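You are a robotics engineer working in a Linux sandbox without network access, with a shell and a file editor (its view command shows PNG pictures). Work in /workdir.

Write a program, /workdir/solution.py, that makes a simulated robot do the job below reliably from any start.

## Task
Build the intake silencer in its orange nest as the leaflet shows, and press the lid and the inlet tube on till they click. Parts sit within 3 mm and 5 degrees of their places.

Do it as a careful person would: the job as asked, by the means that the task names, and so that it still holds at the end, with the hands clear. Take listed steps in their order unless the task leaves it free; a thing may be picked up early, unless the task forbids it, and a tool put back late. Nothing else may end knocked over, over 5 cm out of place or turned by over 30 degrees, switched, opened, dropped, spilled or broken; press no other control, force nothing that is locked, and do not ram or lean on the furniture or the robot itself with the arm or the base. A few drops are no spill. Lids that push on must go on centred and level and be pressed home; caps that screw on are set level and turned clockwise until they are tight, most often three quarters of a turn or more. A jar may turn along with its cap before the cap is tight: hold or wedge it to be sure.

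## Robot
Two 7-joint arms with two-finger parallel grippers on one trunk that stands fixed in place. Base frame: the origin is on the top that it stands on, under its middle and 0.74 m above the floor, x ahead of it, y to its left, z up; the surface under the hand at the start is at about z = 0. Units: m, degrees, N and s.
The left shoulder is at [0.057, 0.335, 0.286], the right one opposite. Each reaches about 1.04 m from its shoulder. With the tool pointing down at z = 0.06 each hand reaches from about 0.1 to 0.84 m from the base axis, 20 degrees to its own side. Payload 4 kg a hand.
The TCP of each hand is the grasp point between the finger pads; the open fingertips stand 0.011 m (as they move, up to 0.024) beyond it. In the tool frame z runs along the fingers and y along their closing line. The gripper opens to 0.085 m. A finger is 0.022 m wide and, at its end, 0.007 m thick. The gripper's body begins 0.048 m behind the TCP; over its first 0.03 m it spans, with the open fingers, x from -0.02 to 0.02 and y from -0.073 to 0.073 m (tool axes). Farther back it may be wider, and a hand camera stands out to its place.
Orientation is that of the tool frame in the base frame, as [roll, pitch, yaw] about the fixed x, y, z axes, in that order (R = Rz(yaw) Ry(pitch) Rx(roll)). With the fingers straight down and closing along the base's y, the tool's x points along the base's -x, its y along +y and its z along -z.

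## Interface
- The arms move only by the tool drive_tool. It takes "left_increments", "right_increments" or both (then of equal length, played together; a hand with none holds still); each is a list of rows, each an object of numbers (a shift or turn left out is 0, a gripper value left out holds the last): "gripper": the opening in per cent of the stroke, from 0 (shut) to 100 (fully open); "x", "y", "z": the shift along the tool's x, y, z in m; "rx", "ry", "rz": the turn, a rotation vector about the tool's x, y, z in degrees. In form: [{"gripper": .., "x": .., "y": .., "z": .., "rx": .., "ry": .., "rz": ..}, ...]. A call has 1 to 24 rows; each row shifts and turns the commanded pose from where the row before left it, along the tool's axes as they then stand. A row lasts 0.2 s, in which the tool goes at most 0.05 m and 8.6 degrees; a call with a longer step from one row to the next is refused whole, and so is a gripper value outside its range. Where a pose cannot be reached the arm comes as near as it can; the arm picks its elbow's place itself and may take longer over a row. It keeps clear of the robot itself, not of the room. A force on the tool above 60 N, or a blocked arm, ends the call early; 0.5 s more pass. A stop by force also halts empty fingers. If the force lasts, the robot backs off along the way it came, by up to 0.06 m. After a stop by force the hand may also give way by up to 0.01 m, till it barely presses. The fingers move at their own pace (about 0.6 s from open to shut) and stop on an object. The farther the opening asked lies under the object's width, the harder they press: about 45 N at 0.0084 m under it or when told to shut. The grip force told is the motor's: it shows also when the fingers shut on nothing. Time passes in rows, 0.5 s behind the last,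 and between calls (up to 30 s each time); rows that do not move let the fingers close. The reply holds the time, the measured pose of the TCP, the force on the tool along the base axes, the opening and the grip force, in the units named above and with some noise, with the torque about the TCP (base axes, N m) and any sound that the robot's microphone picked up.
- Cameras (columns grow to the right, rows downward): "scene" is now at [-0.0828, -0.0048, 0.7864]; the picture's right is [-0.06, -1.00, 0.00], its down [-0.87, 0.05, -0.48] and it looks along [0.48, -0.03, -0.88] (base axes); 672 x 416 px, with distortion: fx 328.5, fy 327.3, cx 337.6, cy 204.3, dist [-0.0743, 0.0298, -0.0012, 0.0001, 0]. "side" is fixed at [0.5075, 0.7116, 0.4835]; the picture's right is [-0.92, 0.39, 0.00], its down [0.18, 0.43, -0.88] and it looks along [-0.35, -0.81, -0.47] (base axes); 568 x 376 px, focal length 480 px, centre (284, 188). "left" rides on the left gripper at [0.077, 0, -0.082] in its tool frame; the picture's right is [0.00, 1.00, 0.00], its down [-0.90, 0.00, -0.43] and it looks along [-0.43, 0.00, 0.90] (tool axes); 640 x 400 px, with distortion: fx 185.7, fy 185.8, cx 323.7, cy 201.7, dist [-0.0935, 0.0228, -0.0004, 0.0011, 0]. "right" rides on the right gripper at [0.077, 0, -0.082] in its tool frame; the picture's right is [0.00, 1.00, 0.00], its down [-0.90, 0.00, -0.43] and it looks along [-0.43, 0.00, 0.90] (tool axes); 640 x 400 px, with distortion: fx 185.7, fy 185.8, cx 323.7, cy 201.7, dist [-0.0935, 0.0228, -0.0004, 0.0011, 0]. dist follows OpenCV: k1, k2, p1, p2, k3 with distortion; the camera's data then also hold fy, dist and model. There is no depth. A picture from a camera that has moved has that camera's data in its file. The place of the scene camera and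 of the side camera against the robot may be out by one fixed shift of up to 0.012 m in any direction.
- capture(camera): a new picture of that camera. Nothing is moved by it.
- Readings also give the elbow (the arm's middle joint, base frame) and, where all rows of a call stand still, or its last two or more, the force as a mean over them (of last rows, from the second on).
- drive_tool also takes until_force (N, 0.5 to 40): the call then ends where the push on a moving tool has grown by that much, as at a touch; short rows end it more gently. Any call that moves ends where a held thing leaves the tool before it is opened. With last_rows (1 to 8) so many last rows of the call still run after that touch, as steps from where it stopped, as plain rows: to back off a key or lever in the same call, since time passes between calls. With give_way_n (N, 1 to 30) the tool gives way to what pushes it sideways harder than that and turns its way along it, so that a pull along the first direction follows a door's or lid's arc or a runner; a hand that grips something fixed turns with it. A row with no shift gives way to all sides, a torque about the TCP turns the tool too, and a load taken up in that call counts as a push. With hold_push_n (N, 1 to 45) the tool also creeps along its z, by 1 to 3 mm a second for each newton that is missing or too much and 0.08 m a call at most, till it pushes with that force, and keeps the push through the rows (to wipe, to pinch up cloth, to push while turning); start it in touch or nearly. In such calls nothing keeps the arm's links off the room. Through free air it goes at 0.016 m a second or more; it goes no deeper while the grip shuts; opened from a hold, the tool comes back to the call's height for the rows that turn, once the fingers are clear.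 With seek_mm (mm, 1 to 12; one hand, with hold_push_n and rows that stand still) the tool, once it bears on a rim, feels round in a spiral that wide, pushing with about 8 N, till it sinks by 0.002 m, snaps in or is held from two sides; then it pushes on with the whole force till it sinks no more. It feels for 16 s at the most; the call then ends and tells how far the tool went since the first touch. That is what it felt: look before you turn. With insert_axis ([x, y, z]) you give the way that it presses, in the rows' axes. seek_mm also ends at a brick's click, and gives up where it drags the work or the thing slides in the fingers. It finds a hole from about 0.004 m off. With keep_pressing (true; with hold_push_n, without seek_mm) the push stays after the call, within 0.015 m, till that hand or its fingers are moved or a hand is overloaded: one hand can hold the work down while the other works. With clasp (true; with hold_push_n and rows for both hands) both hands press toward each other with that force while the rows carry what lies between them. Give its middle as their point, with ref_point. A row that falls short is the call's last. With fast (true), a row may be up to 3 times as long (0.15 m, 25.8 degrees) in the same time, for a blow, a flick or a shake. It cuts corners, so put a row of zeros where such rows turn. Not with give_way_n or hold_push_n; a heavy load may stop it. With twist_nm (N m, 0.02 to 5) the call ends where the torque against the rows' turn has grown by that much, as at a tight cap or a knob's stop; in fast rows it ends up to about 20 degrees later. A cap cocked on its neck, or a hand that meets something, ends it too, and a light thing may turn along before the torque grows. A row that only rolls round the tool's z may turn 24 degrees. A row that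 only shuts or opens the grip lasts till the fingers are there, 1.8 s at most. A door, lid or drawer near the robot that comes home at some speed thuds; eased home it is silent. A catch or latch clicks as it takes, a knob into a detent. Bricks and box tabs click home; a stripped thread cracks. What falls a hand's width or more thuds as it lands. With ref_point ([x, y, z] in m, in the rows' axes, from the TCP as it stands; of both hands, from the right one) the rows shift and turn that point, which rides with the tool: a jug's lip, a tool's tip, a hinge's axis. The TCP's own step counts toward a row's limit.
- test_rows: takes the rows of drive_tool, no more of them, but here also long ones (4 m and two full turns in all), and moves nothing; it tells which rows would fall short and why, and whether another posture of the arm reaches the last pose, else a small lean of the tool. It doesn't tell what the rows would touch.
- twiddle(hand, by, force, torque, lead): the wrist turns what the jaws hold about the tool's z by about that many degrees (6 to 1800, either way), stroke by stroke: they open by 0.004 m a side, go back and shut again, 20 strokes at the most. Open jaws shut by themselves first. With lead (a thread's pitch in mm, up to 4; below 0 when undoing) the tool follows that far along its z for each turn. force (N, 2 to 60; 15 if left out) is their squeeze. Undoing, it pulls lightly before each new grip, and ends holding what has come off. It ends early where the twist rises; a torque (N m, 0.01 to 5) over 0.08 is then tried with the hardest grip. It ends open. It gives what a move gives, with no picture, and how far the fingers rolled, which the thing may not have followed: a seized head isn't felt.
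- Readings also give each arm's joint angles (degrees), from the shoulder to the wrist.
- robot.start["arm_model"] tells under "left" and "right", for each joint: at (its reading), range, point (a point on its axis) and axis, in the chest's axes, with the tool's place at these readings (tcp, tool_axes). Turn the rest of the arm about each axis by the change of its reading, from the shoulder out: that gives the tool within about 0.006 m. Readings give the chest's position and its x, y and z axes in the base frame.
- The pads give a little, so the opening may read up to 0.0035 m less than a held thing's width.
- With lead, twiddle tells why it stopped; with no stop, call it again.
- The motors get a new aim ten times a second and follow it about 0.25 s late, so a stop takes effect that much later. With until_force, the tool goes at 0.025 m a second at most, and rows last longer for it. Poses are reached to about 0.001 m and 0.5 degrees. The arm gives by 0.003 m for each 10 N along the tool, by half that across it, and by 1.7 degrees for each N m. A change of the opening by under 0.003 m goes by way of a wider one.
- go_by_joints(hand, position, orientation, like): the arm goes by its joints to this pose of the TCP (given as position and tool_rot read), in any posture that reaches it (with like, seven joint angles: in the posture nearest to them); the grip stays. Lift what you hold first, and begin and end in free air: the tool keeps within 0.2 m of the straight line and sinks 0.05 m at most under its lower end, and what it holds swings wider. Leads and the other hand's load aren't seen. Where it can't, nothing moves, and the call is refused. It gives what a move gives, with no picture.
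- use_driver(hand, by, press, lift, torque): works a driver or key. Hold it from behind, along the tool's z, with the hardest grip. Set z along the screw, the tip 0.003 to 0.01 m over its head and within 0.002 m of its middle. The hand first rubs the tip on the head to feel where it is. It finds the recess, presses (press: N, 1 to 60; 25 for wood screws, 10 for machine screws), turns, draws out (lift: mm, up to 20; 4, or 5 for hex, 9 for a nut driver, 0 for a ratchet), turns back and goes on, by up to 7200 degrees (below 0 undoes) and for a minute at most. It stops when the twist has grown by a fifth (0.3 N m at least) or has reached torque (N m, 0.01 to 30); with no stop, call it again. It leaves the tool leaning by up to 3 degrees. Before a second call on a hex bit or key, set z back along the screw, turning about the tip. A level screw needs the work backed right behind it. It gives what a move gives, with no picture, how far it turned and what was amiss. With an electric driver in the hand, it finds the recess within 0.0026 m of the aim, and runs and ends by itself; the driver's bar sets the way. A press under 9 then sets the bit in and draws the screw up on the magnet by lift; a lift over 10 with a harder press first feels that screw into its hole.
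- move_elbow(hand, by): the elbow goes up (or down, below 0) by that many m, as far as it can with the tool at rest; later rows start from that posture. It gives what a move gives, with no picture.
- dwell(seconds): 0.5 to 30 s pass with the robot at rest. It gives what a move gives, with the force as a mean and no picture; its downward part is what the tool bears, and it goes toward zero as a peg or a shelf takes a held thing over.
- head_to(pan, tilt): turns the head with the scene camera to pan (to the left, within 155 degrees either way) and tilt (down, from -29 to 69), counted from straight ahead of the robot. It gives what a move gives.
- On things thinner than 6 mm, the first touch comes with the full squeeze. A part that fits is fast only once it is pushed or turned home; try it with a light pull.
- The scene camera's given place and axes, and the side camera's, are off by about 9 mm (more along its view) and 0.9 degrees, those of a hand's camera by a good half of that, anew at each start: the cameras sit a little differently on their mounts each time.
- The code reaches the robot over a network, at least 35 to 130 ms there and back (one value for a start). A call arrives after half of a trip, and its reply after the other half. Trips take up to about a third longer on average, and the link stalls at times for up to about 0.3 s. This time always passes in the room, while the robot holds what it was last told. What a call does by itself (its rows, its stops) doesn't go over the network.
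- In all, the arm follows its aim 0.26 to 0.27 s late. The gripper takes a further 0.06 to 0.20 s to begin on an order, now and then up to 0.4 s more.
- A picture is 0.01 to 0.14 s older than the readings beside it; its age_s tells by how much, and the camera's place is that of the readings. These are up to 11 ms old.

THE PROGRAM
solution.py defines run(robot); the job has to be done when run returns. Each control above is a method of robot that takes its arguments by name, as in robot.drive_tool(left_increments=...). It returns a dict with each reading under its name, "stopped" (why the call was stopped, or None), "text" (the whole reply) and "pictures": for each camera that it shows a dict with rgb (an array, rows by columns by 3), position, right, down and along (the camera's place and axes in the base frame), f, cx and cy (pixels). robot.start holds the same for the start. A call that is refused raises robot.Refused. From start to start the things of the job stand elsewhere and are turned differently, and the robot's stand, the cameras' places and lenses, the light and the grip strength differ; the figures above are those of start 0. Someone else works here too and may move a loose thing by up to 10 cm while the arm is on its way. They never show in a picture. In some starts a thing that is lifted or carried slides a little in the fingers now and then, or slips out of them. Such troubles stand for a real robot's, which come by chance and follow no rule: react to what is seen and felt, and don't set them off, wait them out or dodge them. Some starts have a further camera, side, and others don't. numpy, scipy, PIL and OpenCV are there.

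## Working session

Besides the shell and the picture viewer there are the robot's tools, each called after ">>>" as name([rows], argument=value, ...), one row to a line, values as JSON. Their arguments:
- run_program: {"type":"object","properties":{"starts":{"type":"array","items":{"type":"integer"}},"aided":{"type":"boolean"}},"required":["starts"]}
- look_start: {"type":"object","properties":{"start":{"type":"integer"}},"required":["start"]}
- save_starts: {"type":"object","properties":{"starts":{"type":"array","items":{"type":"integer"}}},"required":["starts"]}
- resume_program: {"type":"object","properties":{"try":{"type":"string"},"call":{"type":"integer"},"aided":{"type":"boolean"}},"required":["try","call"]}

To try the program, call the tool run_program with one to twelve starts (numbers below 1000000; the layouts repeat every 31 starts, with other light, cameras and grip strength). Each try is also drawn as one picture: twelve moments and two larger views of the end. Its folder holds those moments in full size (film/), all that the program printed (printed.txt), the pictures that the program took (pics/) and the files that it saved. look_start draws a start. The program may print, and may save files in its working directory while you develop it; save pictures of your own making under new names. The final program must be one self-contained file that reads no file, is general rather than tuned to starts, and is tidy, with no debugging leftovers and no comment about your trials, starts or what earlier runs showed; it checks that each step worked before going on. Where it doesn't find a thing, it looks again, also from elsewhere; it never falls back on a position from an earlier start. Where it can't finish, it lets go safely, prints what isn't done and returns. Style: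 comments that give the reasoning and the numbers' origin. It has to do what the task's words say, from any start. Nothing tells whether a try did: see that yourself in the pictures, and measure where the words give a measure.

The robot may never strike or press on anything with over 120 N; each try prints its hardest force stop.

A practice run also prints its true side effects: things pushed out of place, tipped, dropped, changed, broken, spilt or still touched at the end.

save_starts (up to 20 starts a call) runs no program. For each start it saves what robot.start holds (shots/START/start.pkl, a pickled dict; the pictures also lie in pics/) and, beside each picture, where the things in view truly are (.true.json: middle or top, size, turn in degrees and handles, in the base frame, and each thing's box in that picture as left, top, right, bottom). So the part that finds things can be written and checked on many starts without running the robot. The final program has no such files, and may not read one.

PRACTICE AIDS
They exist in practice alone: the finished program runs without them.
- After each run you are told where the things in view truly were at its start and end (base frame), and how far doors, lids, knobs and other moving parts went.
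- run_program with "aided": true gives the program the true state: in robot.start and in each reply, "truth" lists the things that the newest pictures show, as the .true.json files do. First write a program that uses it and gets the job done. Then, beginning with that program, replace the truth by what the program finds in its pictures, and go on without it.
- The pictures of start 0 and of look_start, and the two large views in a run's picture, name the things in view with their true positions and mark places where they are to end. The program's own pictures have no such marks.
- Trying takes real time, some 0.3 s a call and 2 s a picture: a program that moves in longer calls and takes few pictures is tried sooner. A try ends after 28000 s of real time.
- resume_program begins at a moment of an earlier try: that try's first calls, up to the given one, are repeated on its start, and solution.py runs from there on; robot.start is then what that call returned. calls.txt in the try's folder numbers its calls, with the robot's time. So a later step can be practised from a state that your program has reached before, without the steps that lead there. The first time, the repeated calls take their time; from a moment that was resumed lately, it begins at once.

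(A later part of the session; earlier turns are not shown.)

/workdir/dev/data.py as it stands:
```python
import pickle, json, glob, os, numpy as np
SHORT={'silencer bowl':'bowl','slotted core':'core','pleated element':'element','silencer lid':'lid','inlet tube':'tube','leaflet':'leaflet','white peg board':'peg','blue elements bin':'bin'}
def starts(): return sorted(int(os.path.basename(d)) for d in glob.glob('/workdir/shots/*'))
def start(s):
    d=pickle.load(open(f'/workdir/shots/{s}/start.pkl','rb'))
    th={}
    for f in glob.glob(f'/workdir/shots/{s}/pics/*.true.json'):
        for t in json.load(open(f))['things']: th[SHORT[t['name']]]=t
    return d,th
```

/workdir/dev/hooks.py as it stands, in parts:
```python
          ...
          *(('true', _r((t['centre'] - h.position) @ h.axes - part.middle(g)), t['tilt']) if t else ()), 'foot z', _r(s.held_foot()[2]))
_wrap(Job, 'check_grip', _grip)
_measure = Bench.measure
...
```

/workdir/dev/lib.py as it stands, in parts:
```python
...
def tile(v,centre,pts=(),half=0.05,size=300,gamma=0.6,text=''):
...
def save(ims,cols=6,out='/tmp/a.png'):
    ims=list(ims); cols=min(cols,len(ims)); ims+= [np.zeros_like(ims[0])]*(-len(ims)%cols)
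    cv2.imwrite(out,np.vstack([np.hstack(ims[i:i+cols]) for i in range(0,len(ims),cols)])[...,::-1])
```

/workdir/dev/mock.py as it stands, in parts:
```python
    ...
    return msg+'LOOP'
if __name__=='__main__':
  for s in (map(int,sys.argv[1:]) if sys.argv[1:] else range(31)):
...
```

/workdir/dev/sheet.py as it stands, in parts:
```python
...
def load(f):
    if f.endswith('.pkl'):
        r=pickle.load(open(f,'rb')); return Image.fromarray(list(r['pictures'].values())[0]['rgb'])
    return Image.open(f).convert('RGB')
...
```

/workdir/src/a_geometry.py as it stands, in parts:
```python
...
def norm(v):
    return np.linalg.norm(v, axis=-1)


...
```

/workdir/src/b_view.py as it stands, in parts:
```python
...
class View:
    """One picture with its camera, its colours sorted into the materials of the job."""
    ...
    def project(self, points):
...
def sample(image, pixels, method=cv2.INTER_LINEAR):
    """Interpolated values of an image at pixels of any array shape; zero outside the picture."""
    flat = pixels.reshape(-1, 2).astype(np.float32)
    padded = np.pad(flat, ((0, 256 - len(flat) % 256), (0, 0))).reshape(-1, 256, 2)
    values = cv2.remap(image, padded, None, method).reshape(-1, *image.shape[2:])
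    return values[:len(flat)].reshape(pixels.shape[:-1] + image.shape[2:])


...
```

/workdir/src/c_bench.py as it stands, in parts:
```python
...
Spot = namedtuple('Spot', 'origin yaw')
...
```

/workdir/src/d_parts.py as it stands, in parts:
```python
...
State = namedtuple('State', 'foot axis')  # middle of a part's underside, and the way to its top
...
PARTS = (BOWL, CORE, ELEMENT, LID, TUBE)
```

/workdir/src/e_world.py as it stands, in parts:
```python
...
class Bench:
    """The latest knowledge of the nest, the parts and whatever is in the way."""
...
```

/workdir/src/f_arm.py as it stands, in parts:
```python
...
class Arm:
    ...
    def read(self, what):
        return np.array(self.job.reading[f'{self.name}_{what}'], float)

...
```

```bash
cd /workdir; for s in 23 24 26; do echo "=== $s"; cut -c1-220 runs/011_start$s/printed.txt | grep -v identify | tail -n 62; done
```

```text
=== 23
   lying core {'name': 'slotted core', 'centre': [0.397, -0.101, 0.008], 'size': [0.016, 0.016, 0.036], 'yaw': 121.0, 'tilt': 90, 'foot_top_z': [-0.002, 0.017]} [0.5, 0.87, 0.0] 60.0
#20 calibrated right [-5.6, 0.7, 15.4] [-0.7, -0.09, 0.05] nest [320.55, 50.11] -0.1
#35 calibrated left [-2.9, 7.5, 6.0] [-0.46, -0.1, 0.26] nest [319.19, 50.44] -0.4
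#43 PICK left bowl at [327.3, 218.0, 12.5] tilt 0.0 err [-0.7, 0.0, -0.5] true tilt 0 yaw/lean [165.0, 0.0] direct 20.0
trouble: the bowl is no longer where it was
#60 PICK left bowl at [372.5, 268.3, 12.5] tilt 0.0 err [-0.5, 0.3, -0.5] true tilt 0 yaw/lean [-165.0, 0.0] direct 20.0
#71 grip bowl gap 55.9 foot [-0.8, -0.0, 30.7] seen [-0.3, 0.0, 1.9] -1.6 fit 0.50 true [0.8, -0.2, -0.5] 0 foot z 0.0
   #73 t108.7 {} [347.0, 164.1, 57.6] F [-1.2, -0.3, -0.2] gap 0.1 stopped in row 10 (left hand): the held thing []
trouble: stopped in row 10 (left hand): the held thing left the tool; the commanded pose is now the measured one
#88 PICK left bowl at [373.3, 266.0, 12.5] tilt 0.0 err [-0.7, -0.0, -0.5] true tilt 0 yaw/lean [-150.0, 0.0] direct 20.0
#96 grip bowl gap 55.8 foot [0.5, -0.0, 30.8] seen [-1.4, 0.0, 4.0] -5.0 fit 0.61 true [-0.4, 0.4, -0.5] 0 foot z 0.0
#99 grip bowl gap 55.8 foot [0.5, -0.0, 30.8] seen [-1.3, 0.0, 1.3] -1.7 fit 0.47 true [-0.3, 0.2, -0.0] 0 foot z 26.5
   #104 t146.6 {'until_force': 4} [319.4, 50.3, 41.0] F [0.4, -0.5, 1.7] gap 55.8 stopped in row 7 (left hand): the force on th []
#105 grip bowl gap 55.8 foot [0.5, -0.0, 30.8] seen [-1.1, 0.0, 3.2] -4.3 fit 0.58 true [-0.2, 0.7, -0.3] 0 foot z 10.2
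#113 confirm bowl at [319.0, 50.3, 22.5] tilt 0.0 err [-1.0, -0.7, -0.5] true tilt 0 off home [-0.2, -0.1, -0.0] s0.64
the bowl is seated
   lying core {'name': 'slotted core', 'centre': [0.397, -0.101, 0.008], 'size': [0.016, 0.016, 0.036], 'yaw': 121.0, 'tilt': 90, 'foot_top_z': [-0.002, 0.017]} [0.87, 0.5, 0.05] 29.9
#121 PICK left core at [396.8, -101.0, 8.1] tilt 87.1 err [-0.2, -0.0, 0.1] true tilt 90 yaw/lean [210.0, 0.0] RELAY 20.0
#129 grip core gap 16.1 foot [-26.2, 0.0, 20.1] seen [-1.0, 0.0, 0.7] 2.0 fit 0.71 true [0.2, 0.3, 0.1] 91 foot z 7.1
#132 grip core gap 16.1 foot [-26.2, 0.0, 20.1] seen [-1.3, 0.0, 0.5] 2.0 fit 0.57 true [0.2, -0.0, -0.1] 94 foot z 69.0
   #134 t186.6 {'until_force': 3} [217.7, -139.6, 27.3] F [0.7, 0.7, -0.1] gap 16.1 stopped in row 2 (left hand): the force on th []
   lying core {'name': 'slotted core', 'centre': [0.208, -0.14, 0.008], 'size': [0.016, 0.016, 0.036], 'yaw': 90.0, 'tilt': 90, 'foot_top_z': [-0.001, 0.017]} [1.0, 0.0, 0.02] 0.1
#144 PICK left core at [207.3, -139.3, 7.3] tilt 88.6 err [-0.7, 0.7, -0.7] true tilt 90 yaw/lean [0.0, 45.0] direct 20.0
#156 grip core gap 15.7 foot [13.0, 0.0, 42.8] seen [0.6, 0.0, 0.2] -2.1 fit 0.69 true [0.3, -0.3, -0.7] 90 foot z 6.9
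#160 grip core gap 15.7 foot [13.0, 0.0, 42.8] seen [0.3, -0.0, 0.3] -4.2 fit 0.66 true [0.2, 0.2, -0.2] 1 foot z 47.0
   #167 t233.4 {'until_force': 4} [323.8, 31.0, 54.2] F [-0.7, -0.1, 1.5] gap 15.7 stopped in row 8 (left hand): the force on th []
#168 grip core gap 15.7 foot [13.0, 0.0, 42.8] seen [-0.0, 0.0, 0.7] -4.1 fit 0.57 true [0.5, -0.4, -0.1] 1 foot z 14.3
#176 confirm core at [318.8, 49.3, 33.5] tilt 1.0 err [-0.2, 0.3, 1.5] true tilt 0 off home [-0.1, -1.2, 1.5] s0.41
the core is seated
#184 PICK left element at [185.0, 11.4, 15.5] tilt 0.0 err [-0.0, 0.4, -0.5] true tilt 0 yaw/lean [150.0, 0.0] direct 20.0
#195 grip element gap 42.0 foot [-0.0, -0.0, 45.8] seen [-0.6, 0.0, 1.7] -0.5 fit 0.58 true [1.1, -0.4, -0.5] 0 foot z 0.0
#198 grip element gap 42.0 foot [-0.0, -0.0, 45.8] seen [-1.3, 0.0, 2.3] 0.3 fit 0.65 true [0.8, 0.7, 0.2] 0 foot z 60.7
   #206 t285.9 {'until_force': 4} [318.7, 50.3, 59.9] F [0.8, 0.3, 0.5] gap 42.0 stopped in row 15 (left hand): the force on t []
#207 grip element gap 42.0 foot [-0.0, -0.0, 45.8] seen [-1.1, 0.0, 2.2] -0.0 fit 0.67 true [0.6, 0.1, -0.4] 0 foot z 14.1
#215 confirm element at [319.0, 49.8, 28.4] tilt 0.8 err [-0.0, -0.2, -1.6] true tilt 0 off home [-0.1, -0.9, -1.1] s0.60
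the element is seated
#225 PICK right lid at [162.1, 227.0, 18.5] tilt 0.0 err [0.1, 0.0, -0.5] true tilt 0 yaw/lean [-105.0, 0.0] direct 20.0
#236 grip lid gap 55.5 foot [0.5, 0.0, 30.2] seen [-1.9, 0.0, 1.1] 1.9 fit 0.41 true [-1.0, -0.5, -0.5] 1 foot z -0.0
#239 grip lid gap 55.5 foot [0.5, 0.0, 30.2] seen [-0.6, -0.0, 0.7] 0.8 fit 0.57 true [-0.7, -0.6, -0.6] 1 foot z 58.9
   #247 t342.0 {'until_force': 4} [319.3, 50.4, 59.4] F [0.4, -0.4, 0.1] gap 55.5 stopped in row 8 (right hand): the force on t []
   #248 t344.9 {'until_force': 18} [319.6, 50.9, 58.1] F [-2.8, -4.3, 15.1] gap 55.5  ['heard: snap']
#249 grip lid gap 55.5 foot [0.5, 0.0, 30.2] seen [1.5, 0.0, -0.8] -0.6 fit 0.60 true [-1.2, 0.6, -0.6] 0 foot z 27.9
   #250 t346.5 {} [319.7, 50.9, 58.1] F [-1.7, -0.8, 8.2] gap 55.5  []
#258 confirm lid at [320.1, 50.0, 44.7] tilt 1.0 err [0.1, 0.0, -2.3] true tilt 0 off home [-0.2, 0.0, -1.8] s0.60
the lid is seated
#266 PICK right tube at [424.5, 50.9, 23.0] tilt 0.0 err [0.5, -0.1, 0.0] true tilt 0 yaw/lean [-120.0, 0.0] direct 20.0
#277 grip tube gap 13.5 foot [0.9, 0.0, 43.2] seen [0.1, -0.0, 0.0] -0.3 fit 0.27 true [1.5, 0.2, -0.0] 0 foot z 0.0
#280 grip tube gap 13.5 foot [0.9, 0.0, 43.2] seen [0.3, 0.0, -0.7] 0.1 fit 0.48 true [0.4, -0.1, -0.2] 0 foot z 119.8
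   #287 t392.4 {'until_force': 4} [320.3, 50.0, 106.2] F [-0.9, -0.9, 0.7] gap 13.5 stopped in row 5 (right hand): the force on t []
   #288 t396.5 {'until_force': 18} [319.9, 49.3, 98.5] F [-0.1, -0.3, 1.0] gap 13.5 stopped in row 17 (right hand): the force on  ['heard: snap']
#289 grip tube gap 13.5 foot [0.9, 0.0, 43.2] seen [0.0, -0.0, -0.4] -0.3 fit 0.32 true [1.0, -0.4, 0.3] 0 foot z 55.3
#297 confirm tube at [321.3, 50.5, 75.0] tilt 3.7 err [1.3, -0.5, -3.0] true tilt 0 off home [1.0, 1.8, -3.0] s0.71
   CONFIRM WRONG False {'name': 'inlet tube', 'centre': [0.32, 0.051, 0.078], 'size': [0.016, 0.016, 0.046], 'yaw': -16.0, 'tilt': 0, 'foot_top_z': [0.055, 0.101]}
the tube is seated
END calls 299 pictures 65 cpu 37 sim [409.2]
=== 24
#20 calibrated right [4.5, 4.0, 4.8] [0.31, 0.34, 0.25] nest [220.77, -49.99] -0.1
#35 calibrated left [0.1, 3.4, 4.7] [-0.01, -0.22, -0.23] nest [220.37, -49.32] 0.2
#43 PICK left core at [230.9, -50.2, 28.0] tilt 0.0 err [-0.1, 0.8, 0.0] true tilt 0 yaw/lean [60.0, 0.0] RELAY 20.0
#54 grip core gap 15.8 foot [-0.1, 0.0, 44.3] seen [0.8, -0.0, -1.4] -0.1 fit 0.78 true [1.5, -0.0, -0.0] 1 foot z 10.0
#57 grip core gap 15.8 foot [-0.1, 0.0, 44.3] seen [-0.9, -0.0, 2.1] 0.8 fit 0.57 true [1.8, 0.0, 0.5] 1 foot z 20.5
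   #58 t86.8 {'until_force': 3} [261.6, -203.8, 61.3] F [0.0, -0.1, 0.0] gap 15.8 stopped in row 4 (left hand): the force on th []
#68 PICK left bowl at [318.0, 247.2, 12.5] tilt 0.0 err [-0.0, 1.2, -0.5] true tilt 0 yaw/lean [165.0, -10.0] direct 20.0
#78 grip bowl gap 55.7 foot [1.9, -0.0, 30.4] seen [-1.1, 0.0, 4.1] -2.5 fit 0.65 true [1.0, 0.3, -0.7] 0 foot z 0.0
#81 grip bowl gap 55.7 foot [1.9, -0.0, 30.4] seen [-0.7, 0.0, 1.7] -0.9 fit 0.67 true [1.6, -0.4, 0.1] 0 foot z 27.9
   #89 t125.5 {'until_force': 4} [221.6, -52.2, 45.5] F [-0.5, -0.8, 0.3] gap 55.7 stopped in row 6 (left hand): the force on th []
#90 grip bowl gap 55.7 foot [1.9, -0.0, 30.4] seen [3.0, 0.0, -4.0] -4.0 fit 0.51 true [1.1, -0.5, -0.5] 1 foot z 15.2
trouble: the bowl stopped short of its seat
#93 grip bowl gap 55.7 foot [1.9, -0.0, 30.4] seen [-0.5, 0.0, 1.2] -1.3 fit 0.76 true [1.4, 0.1, 0.2] 0 foot z 19.9
   #97 t135.5 {'until_force': 3} [270.7, 131.4, 30.5] F [-0.6, 0.8, 0.6] gap 55.7 stopped in row 10 (left hand): the force on t []
#107 PICK left bowl at [270.0, 133.7, 12.5] tilt 0.0 err [-0.0, 0.7, -0.5] true tilt 0 yaw/lean [120.0, 0.0] direct 20.0
#116 grip bowl gap 56.0 foot [-0.2, -0.0, 30.5] seen [-1.0, 0.0, 2.8] -0.4 fit 0.66 true [1.6, 0.1, -0.5] 0 foot z 0.0
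#119 grip bowl gap 56.0 foot [-0.2, -0.0, 30.5] seen [-1.0, 0.0, 3.2] 0.1 fit 0.66 true [0.7, 0.3, -0.2] 0 foot z 25.3
   #127 t169.0 {'until_force': 4} [220.3, -49.4, 40.7] F [-0.7, -0.2, 0.3] gap 56.0 stopped in row 7 (left hand): the force on th []
#128 grip bowl gap 56.0 foot [-0.2, -0.0, 30.5] seen [-0.7, 0.0, 3.5] -6.7 fit 0.66 true [0.8, -0.5, -0.3] 0 foot z 10.2
#136 confirm bowl at [220.9, -49.4, 22.5] tilt 0.0 err [0.9, 0.6, -0.5] true tilt 0 off home [0.5, -0.0, -0.0] s0.63
the bowl is seated
   lying core {'name': 'slotted core', 'centre': [0.207, -0.206, 0.008], 'size': [0.016, 0.016, 0.036], 'yaw': 144.0, 'tilt': 90, 'foot_top_z': [-0.003, 0.019]} [-0.58, -0.81, 0.02] -125.6
   lying core {'name': 'slotted core', 'centre': [0.207, -0.206, 0.008], 'size': [0.016, 0.016, 0.036], 'yaw': 144.0, 'tilt': 90, 'foot_top_z': [-0.003, 0.019]} [-0.58, -0.81, 0.02] -125.8
#150 PICK left core at [207.8, -205.4, 8.6] tilt 89.0 err [0.8, 0.6, 0.6] true tilt 90 yaw/lean [54.0, 0.0] RELAY 20.0
#161 grip core gap 15.5 foot [-25.0, 0.0, 19.5] seen [-0.3, 0.0, 2.6] -1.9 fit 0.55 true [-1.0, -0.4, 0.6] 90 foot z 8.3
#164 grip core gap 15.5 foot [-25.0, 0.0, 19.5] seen [-0.5, 0.0, 2.6] -2.1 fit 0.61 true [-0.9, 0.3, 0.4] 89 foot z 67.4
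   #169 t218.7 {'until_force': 3} [259.5, 97.5, 27.6] F [-1.1, 0.0, 1.8] gap 15.5 stopped in row 2 (left hand): the force on th []
   lying core {'name': 'slotted core', 'centre': [0.26, 0.106, 0.008], 'size': [0.016, 0.016, 0.036], 'yaw': 165.0, 'tilt': 90, 'foot_top_z': [-0.003, 0.019]} [0.26, 0.96, -0.0] 74.8
#179 PICK left core at [259.8, 106.8, 8.1] tilt 90.0 err [-0.2, 0.8, 0.1] true tilt 90 yaw/lean [75.0, 45.0] direct 20.0
#189 grip core gap 15.8 foot [14.1, 0.0, 41.7] seen [0.2, 0.0, -0.5] -1.9 fit 0.93 true [0.9, -0.3, -0.4] 89 foot z 8.1
#192 grip core gap 15.8 foot [14.1, 0.0, 41.7] seen [0.5, 0.0, -0.2] 1.2 fit 0.56 true [0.8, -0.5, 0.7] 1 foot z 48.1
   #198 t256.8 {'until_force': 4} [234.1, -63.5, 54.2] F [0.1, 0.1, 0.6] gap 15.8 stopped in row 8 (left hand): the force on th []
#199 grip core gap 15.8 foot [14.1, 0.0, 41.7] seen [1.9, 0.0, -2.3] -1.9 fit 0.50 true [1.0, -0.1, 0.1] 1 foot z 14.8
#207 confirm core at [221.3, -49.3, 33.7] tilt 0.6 err [0.3, 0.7, 1.7] true tilt 0 off home [1.1, -0.0, 1.7] s0.47
the core is seated
#215 PICK left element at [317.3, -43.6, 15.5] tilt 0.0 err [0.3, 0.4, -0.5] true tilt 0 yaw/lean [120.0, 0.0] direct 20.0
#226 grip element gap 41.4 foot [-0.2, 0.0, 46.6] seen [-0.0, 0.0, 1.2] -1.0 fit 0.79 true [1.0, -0.0, -0.5] 0 foot z 0.0
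#229 grip element gap 41.4 foot [-0.2, 0.0, 46.6] seen [-1.4, -0.0, 1.9] 0.4 fit 0.73 true [1.1, -0.4, -0.6] 0 foot z 59.9
   #236 t300.1 {'until_force': 4} [220.4, -49.7, 60.6] F [0.6, 0.0, 0.7] gap 41.4 stopped in row 16 (left hand): the force on t []
#237 grip element gap 41.4 foot [-0.2, 0.0, 46.6] seen [-1.9, 0.0, 2.9] 0.7 fit 0.66 true [1.5, 0.0, -0.5] 0 foot z 14.0
#245 confirm element at [220.3, -50.6, 29.0] tilt 1.8 err [-0.7, 0.4, -1.0] true tilt 0 off home [-0.5, -1.6, -0.5] s0.65
the element is seated
#254 PICK left lid at [33.0, -111.4, 18.5] tilt 0.0 err [-0.0, 0.6, -0.5] true tilt 0 yaw/lean [90.0, 0.0] direct 20.0
#263 grip lid gap 56.1 foot [-0.2, 0.0, 30.3] seen [-1.9, 0.0, 1.7] 1.7 fit 0.69 true [0.4, 0.2, -0.5] 0 foot z 0.0
#266 grip lid gap 56.1 foot [-0.2, 0.0, 30.3] seen [-0.3, 0.0, 0.6] 0.7 fit 0.72 true [0.1, 0.4, -0.6] 0 foot z 58.9
   #274 t348.8 {'until_force': 4} [220.5, -49.2, 59.7] F [-1.0, 0.1, 1.1] gap 56.1 stopped in row 8 (left hand): the force on th []
   #275 t351.6 {'until_force': 18} [220.5, -49.6, 58.2] F [-1.4, 2.7, 15.0] gap 56.1  ['heard: snap']
#276 grip lid gap 56.1 foot [-0.2, 0.0, 30.3] seen [-0.2, 0.0, 0.3] 0.6 fit 0.66 true [0.6, -0.5, -0.6] 0 foot z 27.9
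   #277 t353.0 {} [220.5, -49.7, 58.2] F [-0.5, 1.4, 9.1] gap 56.1  []
#285 confirm lid at [220.3, -49.1, 45.7] tilt 1.1 err [0.3, -0.1, -1.3] true tilt 0 off home [-0.3, 0.0, -0.8] s0.69
the lid is seated
#293 PICK left tube at [112.0, -67.6, 23.0] tilt 0.0 err [-0.0, 0.4, 0.0] true tilt 0 yaw/lean [90.0, -10.0] direct 20.0
#304 grip tube gap 13.3 foot [4.5, 0.0, 43.3] seen [-1.0, 0.0, 2.4] 0.4 fit 0.88 true [2.0, -0.1, -0.4] 1 foot z -0.0
#307 grip tube gap 13.3 foot [4.5, 0.0, 43.3] seen [-0.7, 0.0, 2.4] 0.2 fit 0.84 true [2.6, 0.6, -0.5] 0 foot z 120.0
   #314 t399.0 {'until_force': 4} [220.9, -52.2, 107.3] F [-0.5, 1.0, 0.3] gap 13.3 stopped in row 5 (left hand): the force on th []
   #315 t403.0 {'until_force': 18} [220.9, -51.8, 99.0] F [-0.2, 1.3, 1.3] gap 13.3 stopped in row 17 (left hand): the force on t ['heard: snap']
#316 grip tube gap 13.3 foot [4.5, 0.0, 43.3] seen [0.8, 0.0, 1.4] -0.8 fit 0.55 true [2.3, -0.4, -0.8] 0 foot z 55.6
#324 confirm tube at [220.7, -49.7, 76.8] tilt 0.6 err [0.7, 1.3, -1.2] true tilt 0 off home [0.0, -0.4, -1.2] s0.76
the tube is seated
END calls 326 pictures 68 cpu 39 sim [414.8]
=== 26
#120 PICK left core at [442.3, -125.1, 7.2] tilt 90.0 err [0.3, -0.1, -0.8] true tilt 90 yaw/lean [172.0, 0.0] RELAY 20.0
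#130 grip core gap 16.2 foot [-26.2, 0.0, 19.8] seen [-0.5, 0.0, 1.8] 0.0 fit 0.69 true [0.6, -0.1, -0.8] 90 foot z 7.2
#133 grip core gap 16.2 foot [-26.2, 0.0, 19.8] seen [0.2, 0.0, 0.4] -0.4 fit 0.55 true [-0.5, -0.4, -0.3] 90 foot z 65.7
   #138 t194.4 {'until_force': 3} [218.4, -144.8, 27.1] F [-0.2, 0.3, 1.8] gap 16.2 stopped in row 2 (left hand): the force on th []
   lying core {'name': 'slotted core', 'centre': [0.211, -0.141, 0.008], 'size': [0.016, 0.016, 0.036], 'yaw': -120.0, 'tilt': 90, 'foot_top_z': [-0.003, 0.018]} [0.86, -0.51, -0.04] -30.7
#150 PICK right core at [211.1, -140.7, 8.1] tilt 92.2 err [0.1, 0.3, 0.1] true tilt 90 yaw/lean [-31.0, 45.0] direct 20.0
#161 grip core gap 16.1 foot [14.1, 0.0, 40.8] seen [-0.5, 0.0, 0.8] -0.4 fit 0.88 true [0.2, -0.5, 0.3] 90 foot z 8.8
trouble: no way to carry the core
#165 grip core gap 16.1 foot [14.1, 0.0, 40.8] seen [-2.0, 0.0, 2.6] -1.0 fit 0.80 true [-0.1, -0.1, 0.0] 3 foot z 109.9
   #170 t258.7 {'until_force': 3} [224.9, -130.4, 38.5] F [-0.9, 0.1, 0.5] gap 16.1 stopped in row 22 (right hand): the force on  []
#180 PICK right core at [205.9, -141.1, 18.0] tilt 0.0 err [-0.1, -0.1, 0.0] true tilt 0 yaw/lean [-105.0, -10.0] direct 20.0
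#191 grip core gap 15.8 foot [4.7, -0.0, 44.1] seen [-1.1, 0.0, 1.8] -0.2 fit 0.62 true [0.3, -0.1, -0.1] 0 foot z 0.0
#194 grip core gap 15.8 foot [4.7, -0.0, 44.1] seen [-0.0, 0.0, 0.3] -0.4 fit 0.51 true [0.5, 0.1, -0.4] 0 foot z 44.7
   #202 t304.2 {'until_force': 4} [322.7, 51.5, 58.3] F [-0.4, 0.2, 0.6] gap 15.8 stopped in row 7 (right hand): the force on t []
#203 grip core gap 15.8 foot [4.7, -0.0, 44.1] seen [-1.4, 0.0, 0.1] 1.2 fit 0.70 true [0.6, -0.1, -0.1] 0 foot z 14.0
#211 confirm core at [320.6, 49.7, 33.8] tilt 1.0 err [-0.4, -0.3, 1.8] true tilt 0 off home [1.5, -0.0, 1.8] s0.41
the core is seated
#219 PICK right element at [422.7, 109.5, 15.5] tilt 0.0 err [-0.3, -0.5, -0.5] true tilt 0 yaw/lean [-120.0, 0.0] direct 20.0
#228 grip element gap 41.9 foot [-0.3, -0.0, 46.4] seen [-0.8, 0.0, 2.8] -1.1 fit 0.73 true [1.3, -0.4, -0.5] 0 foot z 0.0
#231 grip element gap 41.9 foot [-0.3, -0.0, 46.4] seen [-3.0, 0.0, 4.9] 1.2 fit 0.76 true [1.2, 0.3, -0.5] 0 foot z 59.0
   #236 t344.9 {'until_force': 4} [319.0, 50.5, 63.8] F [-0.5, 0.9, 0.5] gap 41.9 stopped in row 13 (right hand): the force on  []
#237 grip element gap 41.9 foot [-0.3, -0.0, 46.4] seen [-2.6, 0.0, 4.7] 0.9 fit 0.64 true [1.5, -0.6, -0.1] 0 foot z 17.4
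trouble: the element stopped short of its seat
#240 grip element gap 41.9 foot [-0.3, -0.0, 46.4] seen [-1.2, 0.0, 2.0] 0.9 fit 0.61 true [1.8, -0.4, -0.8] 0 foot z 77.7
   #244 t360.3 {'until_force': 3} [277.2, 205.2, 46.3] F [0.2, -0.5, 0.6] gap 41.9 stopped in row 9 (right hand): the force on t []
#254 PICK right element at [276.4, 206.1, 15.5] tilt 0.0 err [-0.6, 0.1, -0.5] true tilt 0 yaw/lean [-120.0, 0.0] direct 20.0
#262 grip element gap 42.1 foot [-0.1, 0.0, 47.0] seen [0.4, 0.0, 2.0] -2.3 fit 0.70 true [1.6, -0.0, -0.5] 1 foot z -0.0
#265 grip element gap 42.1 foot [-0.1, 0.0, 47.0] seen [-1.8, 0.0, 3.2] 0.3 fit 0.60 true [1.3, -0.5, 0.3] 0 foot z 60.8
   #273 t399.4 {'until_force': 4} [319.0, 49.9, 60.7] F [-0.1, 0.8, 0.3] gap 42.1 stopped in row 15 (right hand): the force on  []
#274 grip element gap 42.1 foot [-0.1, 0.0, 47.0] seen [0.4, 0.0, 1.8] -2.1 fit 0.60 true [1.3, -0.5, -0.8] 0 foot z 13.7
#282 confirm element at [318.4, 50.0, 28.7] tilt 1.8 err [-0.6, -1.0, -1.3] true tilt 0 off home [-0.9, -0.5, -0.8] s0.60
the element is seated
#290 PICK right lid at [168.8, 58.6, 18.5] tilt 0.0 err [-0.2, -0.4, -0.5] true tilt 0 yaw/lean [-30.0, 0.0] direct 20.0
trouble: the lid is no longer where it was
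#307 PICK right lid at [161.4, 126.8, 18.5] tilt 0.0 err [-0.6, -0.2, -0.5] true tilt 0 yaw/lean [-60.0, 0.0] direct 20.0
#316 grip lid gap 56.1 foot [-0.1, 0.0, 30.4] seen [-2.6, 0.0, 2.4] 1.5 fit 0.85 true [-1.2, 0.2, -0.5] 0 foot z -0.0
#319 grip lid gap 56.1 foot [-0.1, 0.0, 30.4] seen [1.5, 0.0, -1.1] -1.2 fit 0.26 true [-1.3, 0.2, 7.1] 0 foot z 58.6
   #323 t460.3 {'until_force': 4} [318.2, 49.1, 72.0] F [0.2, 0.4, 1.4] gap 56.1 stopped in row 5 (right hand): the force on t []
   #324 t464.9 {'until_force': 18} [319.1, 50.2, 62.6] F [0.1, 1.1, 0.5] gap 56.1 stopped in row 20 (right hand): the force on  ['heard: snap']
#325 grip lid gap 56.1 foot [-0.1, 0.0, 30.4] seen [0.9, 0.0, -0.4] 1.8 fit 0.38 true [-1.5, 0.0, 3.7] 0 foot z 32.2
trouble: the lid stopped short of its seat
#328 grip lid gap 56.1 foot [-0.1, 0.0, 30.4] seen [-1.4, 0.0, 1.3] 3.4 fit 0.36 true [-1.9, -0.1, 3.8] 1 foot z 91.3
   #333 t481.0 {'until_force': 3} [153.8, 144.7, 52.8] F [0.3, -0.9, 0.4] gap 56.1 stopped in row 6 (right hand): the force on t []
#343 PICK right lid at [153.2, 143.5, 37.0] tilt 0.0 err [-0.8, 0.5, 0.0] true tilt 0 yaw/lean [-90.0, 0.0] direct 20.0
#354 grip lid gap 56.1 foot [0.2, 0.0, 29.8] seen [-1.7, 0.0, 1.8] 0.7 fit 0.55 true [-1.1, 0.3, -0.0] 0 foot z 18.5
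#357 grip lid gap 56.1 foot [0.2, 0.0, 29.8] seen [-1.4, 0.0, 1.8] 0.6 fit 0.61 true [-0.5, -0.2, 0.7] 1 foot z 61.2
   #365 t521.6 {'until_force': 4} [319.9, 50.1, 58.3] F [1.4, 0.7, 0.3] gap 56.1 stopped in row 8 (right hand): the force on t []
   #366 t524.3 {'until_force': 18} [319.7, 50.3, 58.0] F [-1.5, -4.8, 16.3] gap 56.1  []
#367 grip lid gap 56.1 foot [0.2, 0.0, 29.8] seen [-1.0, 0.0, 1.0] -0.2 fit 0.57 true [-1.5, 0.3, -0.3] 0 foot z 28.2
   #368 t525.9 {} [319.7, 50.3, 58.0] F [-0.8, -0.5, 8.4] gap 56.1  []
#376 confirm lid at [318.7, 49.5, 45.3] tilt 1.8 err [-1.3, 0.5, -1.7] true tilt 0 off home [-0.9, 0.0, -1.2] s0.60
the lid is seated
#384 PICK right tube at [324.1, -114.2, 23.0] tilt 0.0 err [0.1, -0.2, 0.0] true tilt 0 yaw/lean [-135.0, 0.0] direct 20.0
#393 grip tube gap 13.0 foot [-0.2, 0.0, 43.2] seen [1.2, 0.0, 0.7] -3.0 fit 0.54 true [-1.3, 0.3, -0.0] 1 foot z -0.0
#396 grip tube gap 13.0 foot [-0.2, 0.0, 43.2] seen [-2.0, 0.0, 0.1] 2.5 fit 0.66 true [-1.3, 0.1, 0.1] 0 foot z 75.1
   #404 t570.1 {'until_force': 4} [320.2, 50.7, 99.0] F [1.3, -0.1, 1.5] gap 13.0 stopped in row 9 (right hand): the force on t ['heard: snap']
   #405 t572.9 {'until_force': 18} [320.4, 50.7, 99.0] F [0.5, 0.0, 0.9] gap 13.0 stopped in row 10 (right hand): the force on  []
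#406 grip tube gap 13.0 foot [-0.2, 0.0, 43.2] seen [0.9, -0.0, 1.1] -2.7 fit 0.69 true [-1.4, -0.5, 0.8] 0 foot z 55.8
#414 confirm tube at [318.5, 49.9, 75.4] tilt 0.3 err [-0.5, -0.1, -2.6] true tilt 0 off home [-0.9, 0.1, -2.6] s0.71
   CONFIRM WRONG False {'name': 'inlet tube', 'centre': [0.319, 0.05, 0.078], 'size': [0.016, 0.016, 0.046], 'yaw': -143.0, 'tilt': 0, 'foot_top_z': [0.055, 0.101]}
the tube is seated
END calls 416 pictures 87 cpu 57 sim [585.7]
```

```bash
cd /workdir; cp -r src /workdir/dev/src_v1; cat > dev/cases.py <<'EOF'
"""Replays logs with the code that made them and saves the perception cases in a code-independent form."""
import sys,pickle,glob,io,contextlib,numpy as np,os
def replay(run,code):
    log=pickle.load(open(f'/workdir/runs/{run}/log.pkl','rb'))
    G={'_REPLAY':1}; exec(code,G)
    class R:
        class Refused(Exception): pass
        start=log[0][2]; n=0
        def __getattr__(s,name):
            def f(**k):
                s.n+=1; assert log[s.n][0]==name,(s.n,name,log[s.n][0]); return log[s.n][2]
            return f
    r=R(); cases=[]
    V=G['View']; oi=V.__init__
    def ni(s,d): oi(s,d); s.index=r.n if d is not log[0][2]['pictures']['scene'] else 0
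    V.__init__=ni
    job=[None]; oj=G['Job'].__init__
    def nj(s,rb): job[0]=s; oj(s,rb)
    G['Job'].__init__=nj
    def vd(v): return dict(index=v.index,position=v.position,axes=v.axes,usable=np.packbits(v.usable>0.5))
    def snap(kind,views,**k):
        b=job[0].bench
        cases.append(dict(run=run,kind=kind,n=r.n,views=[vd(v) for v in views],nest=tuple(b.nest),leaflet=tuple(b.leaflet),mat=b.mat,board=b.board and tuple(b.board),
          seated=[p.name for p in b.seated],states={p.name:tuple(s) for p,s in b.states.items()},truth=dict(G['_truth']),**k))
    B=G['Bench']; oid=B.identify
    def nid(s,views,centre,reach,close): snap('close' if close else 'head',views,centre=centre,reach=reach); return oid(s,views,centre,reach,close)
    B.identify=nid
    P=G['Part']; orf=P.refine
    def nrf(s,views,state,covers,free,*a):
        fn=sys._getframe(1).f_code.co_name; up=sys._getframe(2).f_code.co_name
        arm=job[0].arm
        if fn=='pick': snap('hover',views,part=s.name,state=tuple(state))
        if fn=='check_grip': snap('grip',views,part=s.name,state=tuple(state),tcp=arm.position,axes=arm.axes,gap=arm.gap,where=sys._getframe(3).f_code.co_name)
        if fn=='measure' and up=='m' and len(free)==6: snap('confirm',views,part=s.name,state=tuple(state))
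        return orf(s,views,state,covers,free,*a)
    P.refine=nrf
    out=io.StringIO()
    with contextlib.redirect_stdout(out): G['run'](r)
    print(run,len(cases),r.n,len(log)-1,out.getvalue().splitlines()[-1])
    pics={}
    for c in cases:
        for v in c['views']:
            ps=log[v['index']][2]['pictures']; pics[v['index']]=ps['scene'] if v['index']==0 else list(ps.values())[0]
    os.makedirs('/workdir/dev/cases',exist_ok=True)
    pickle.dump((cases,pics),open(f'/workdir/dev/cases/{run}.pkl','wb'))
if __name__=='__main__':
    src=''.join(open(f).read() for f in sorted(glob.glob('/workdir/dev/src_v1/[a-y]_*.py')))+open('/workdir/dev/hooks.py').read()
    for run in sys.argv[1:]:
        replay(run,src+(open('/workdir/dev/truthhooks.py').read() if run.startswith('011') else ''))
EOF
(python3 dev/cases.py 011_start0 011_start2 011_start23 011_start24 & python3 dev/cases.py 011_start26 011_start28 010_start1; wait) 2>&1 | tail -20
```

```text
011_start0 40 266 266 END calls 266 pictures 60 cpu 47 sim [312.9]
011_start2 29 180 180 END calls 180 pictures 47 cpu 32 sim [228.9]
011_start23 44 299 299 END calls 299 pictures 65 cpu 36 sim [409.2]
011_start24 48 326 326 END calls 326 pictures 68 cpu 39 sim [414.8]
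011_start26 62 416 416 END calls 416 pictures 87 cpu 72 sim [585.7]
011_start28 29 187 187 END calls 187 pictures 47 cpu 30 sim [228.5]
010_start1 41 276 276 END calls 276 pictures 71 cpu 256 sim [556.9]
```

```bash
cd /workdir; cat >> dev/lib.py <<'EOF'
BYNAME={p.name:p for p in PARTS}
_vc={}
def cases(kind,runs='*'):
    for f in sorted(glob.glob(f'/workdir/dev/cases/{runs}.pkl')):
        cs,pics=pickle.load(open(f,'rb'))
        for c in cs:
            if c['kind']!=kind: continue
            vs=[]
            for d in c['views']:
                p=pics[d['index']]; v=View(p); v.rgb=p['rgb']; v.position=d['position']; v.axes=d['axes']
                v.usable=np.unpackbits(d['usable']).reshape(v.usable.shape).astype(np.float32); vs.append(v)
            b=Bench(Spot(*c['nest']),Spot(*c['leaflet']),c['mat']); b.board=c['board'] and Spot(*c['board'])
            b.seated=[BYNAME[n] for n in c['seated']]; b.states={BYNAME[n]:State(*s) for n,s in c['states'].items()}
            c['tag']=f"{c['run'].replace('_start',':')}#{c['n']}"
            yield c,b,vs
def matimg(v):
    pal=np.array([[0,110,0],[255,120,0],[255,230,0],[0,80,255],[255,255,255],[150,0,150]],np.float32)
    w=copy.copy(v); w.rgb=np.clip(np.tensordot(v.materials,pal,(0,0)),0,255)*(0.3+0.7*v.usable[...,None]); return w
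def seen(v,p,m=15):
    u=v.project(np.array(p)); return sample(cv2.erode(v.usable,np.ones((m,m)),borderValue=0),u[None])[0]>.99
EOF
cat > /tmp/v.py <<'EOF'
exec(open('/workdir/dev/lib.py').read())
import sys
name=sys.argv[1]; ims=[];ms=[]
rng=np.random.default_rng(0)
for c,b,vs in cases('close'):
    t=c['truth'].get(name)
    if t is None or name in c['seated'] or norm((t['centre']-c['centre'])[:2])>.13: continue
    for v in vs[:2]:
        if seen(v,t['centre']) and norm(v.position-t['centre'])<.2: ims.append(tile(v,np.array(t['centre']),half=float(sys.argv[2]),size=200,text=c['tag'])); ms.append(tile(matimg(v),np.array(t['centre']),half=float(sys.argv[2]),size=200,gamma=1))
k=rng.permutation(len(ims))[:24]; k.sort(); print(len(ims))
out=[]
for i in range(0,len(k),8): out+=[ims[j] for j in k[i:i+8]]+[ms[j] for j in k[i:i+8]]
save(out,8,sys.argv[3])
EOF
python3 /tmp/v.py core .035 /tmp/a.png & python3 /tmp/v.py lid .05 /tmp/b.png; wait; python3 /tmp/v.py bowl .05 /tmp/c.png
```

```text
28
102
34
```

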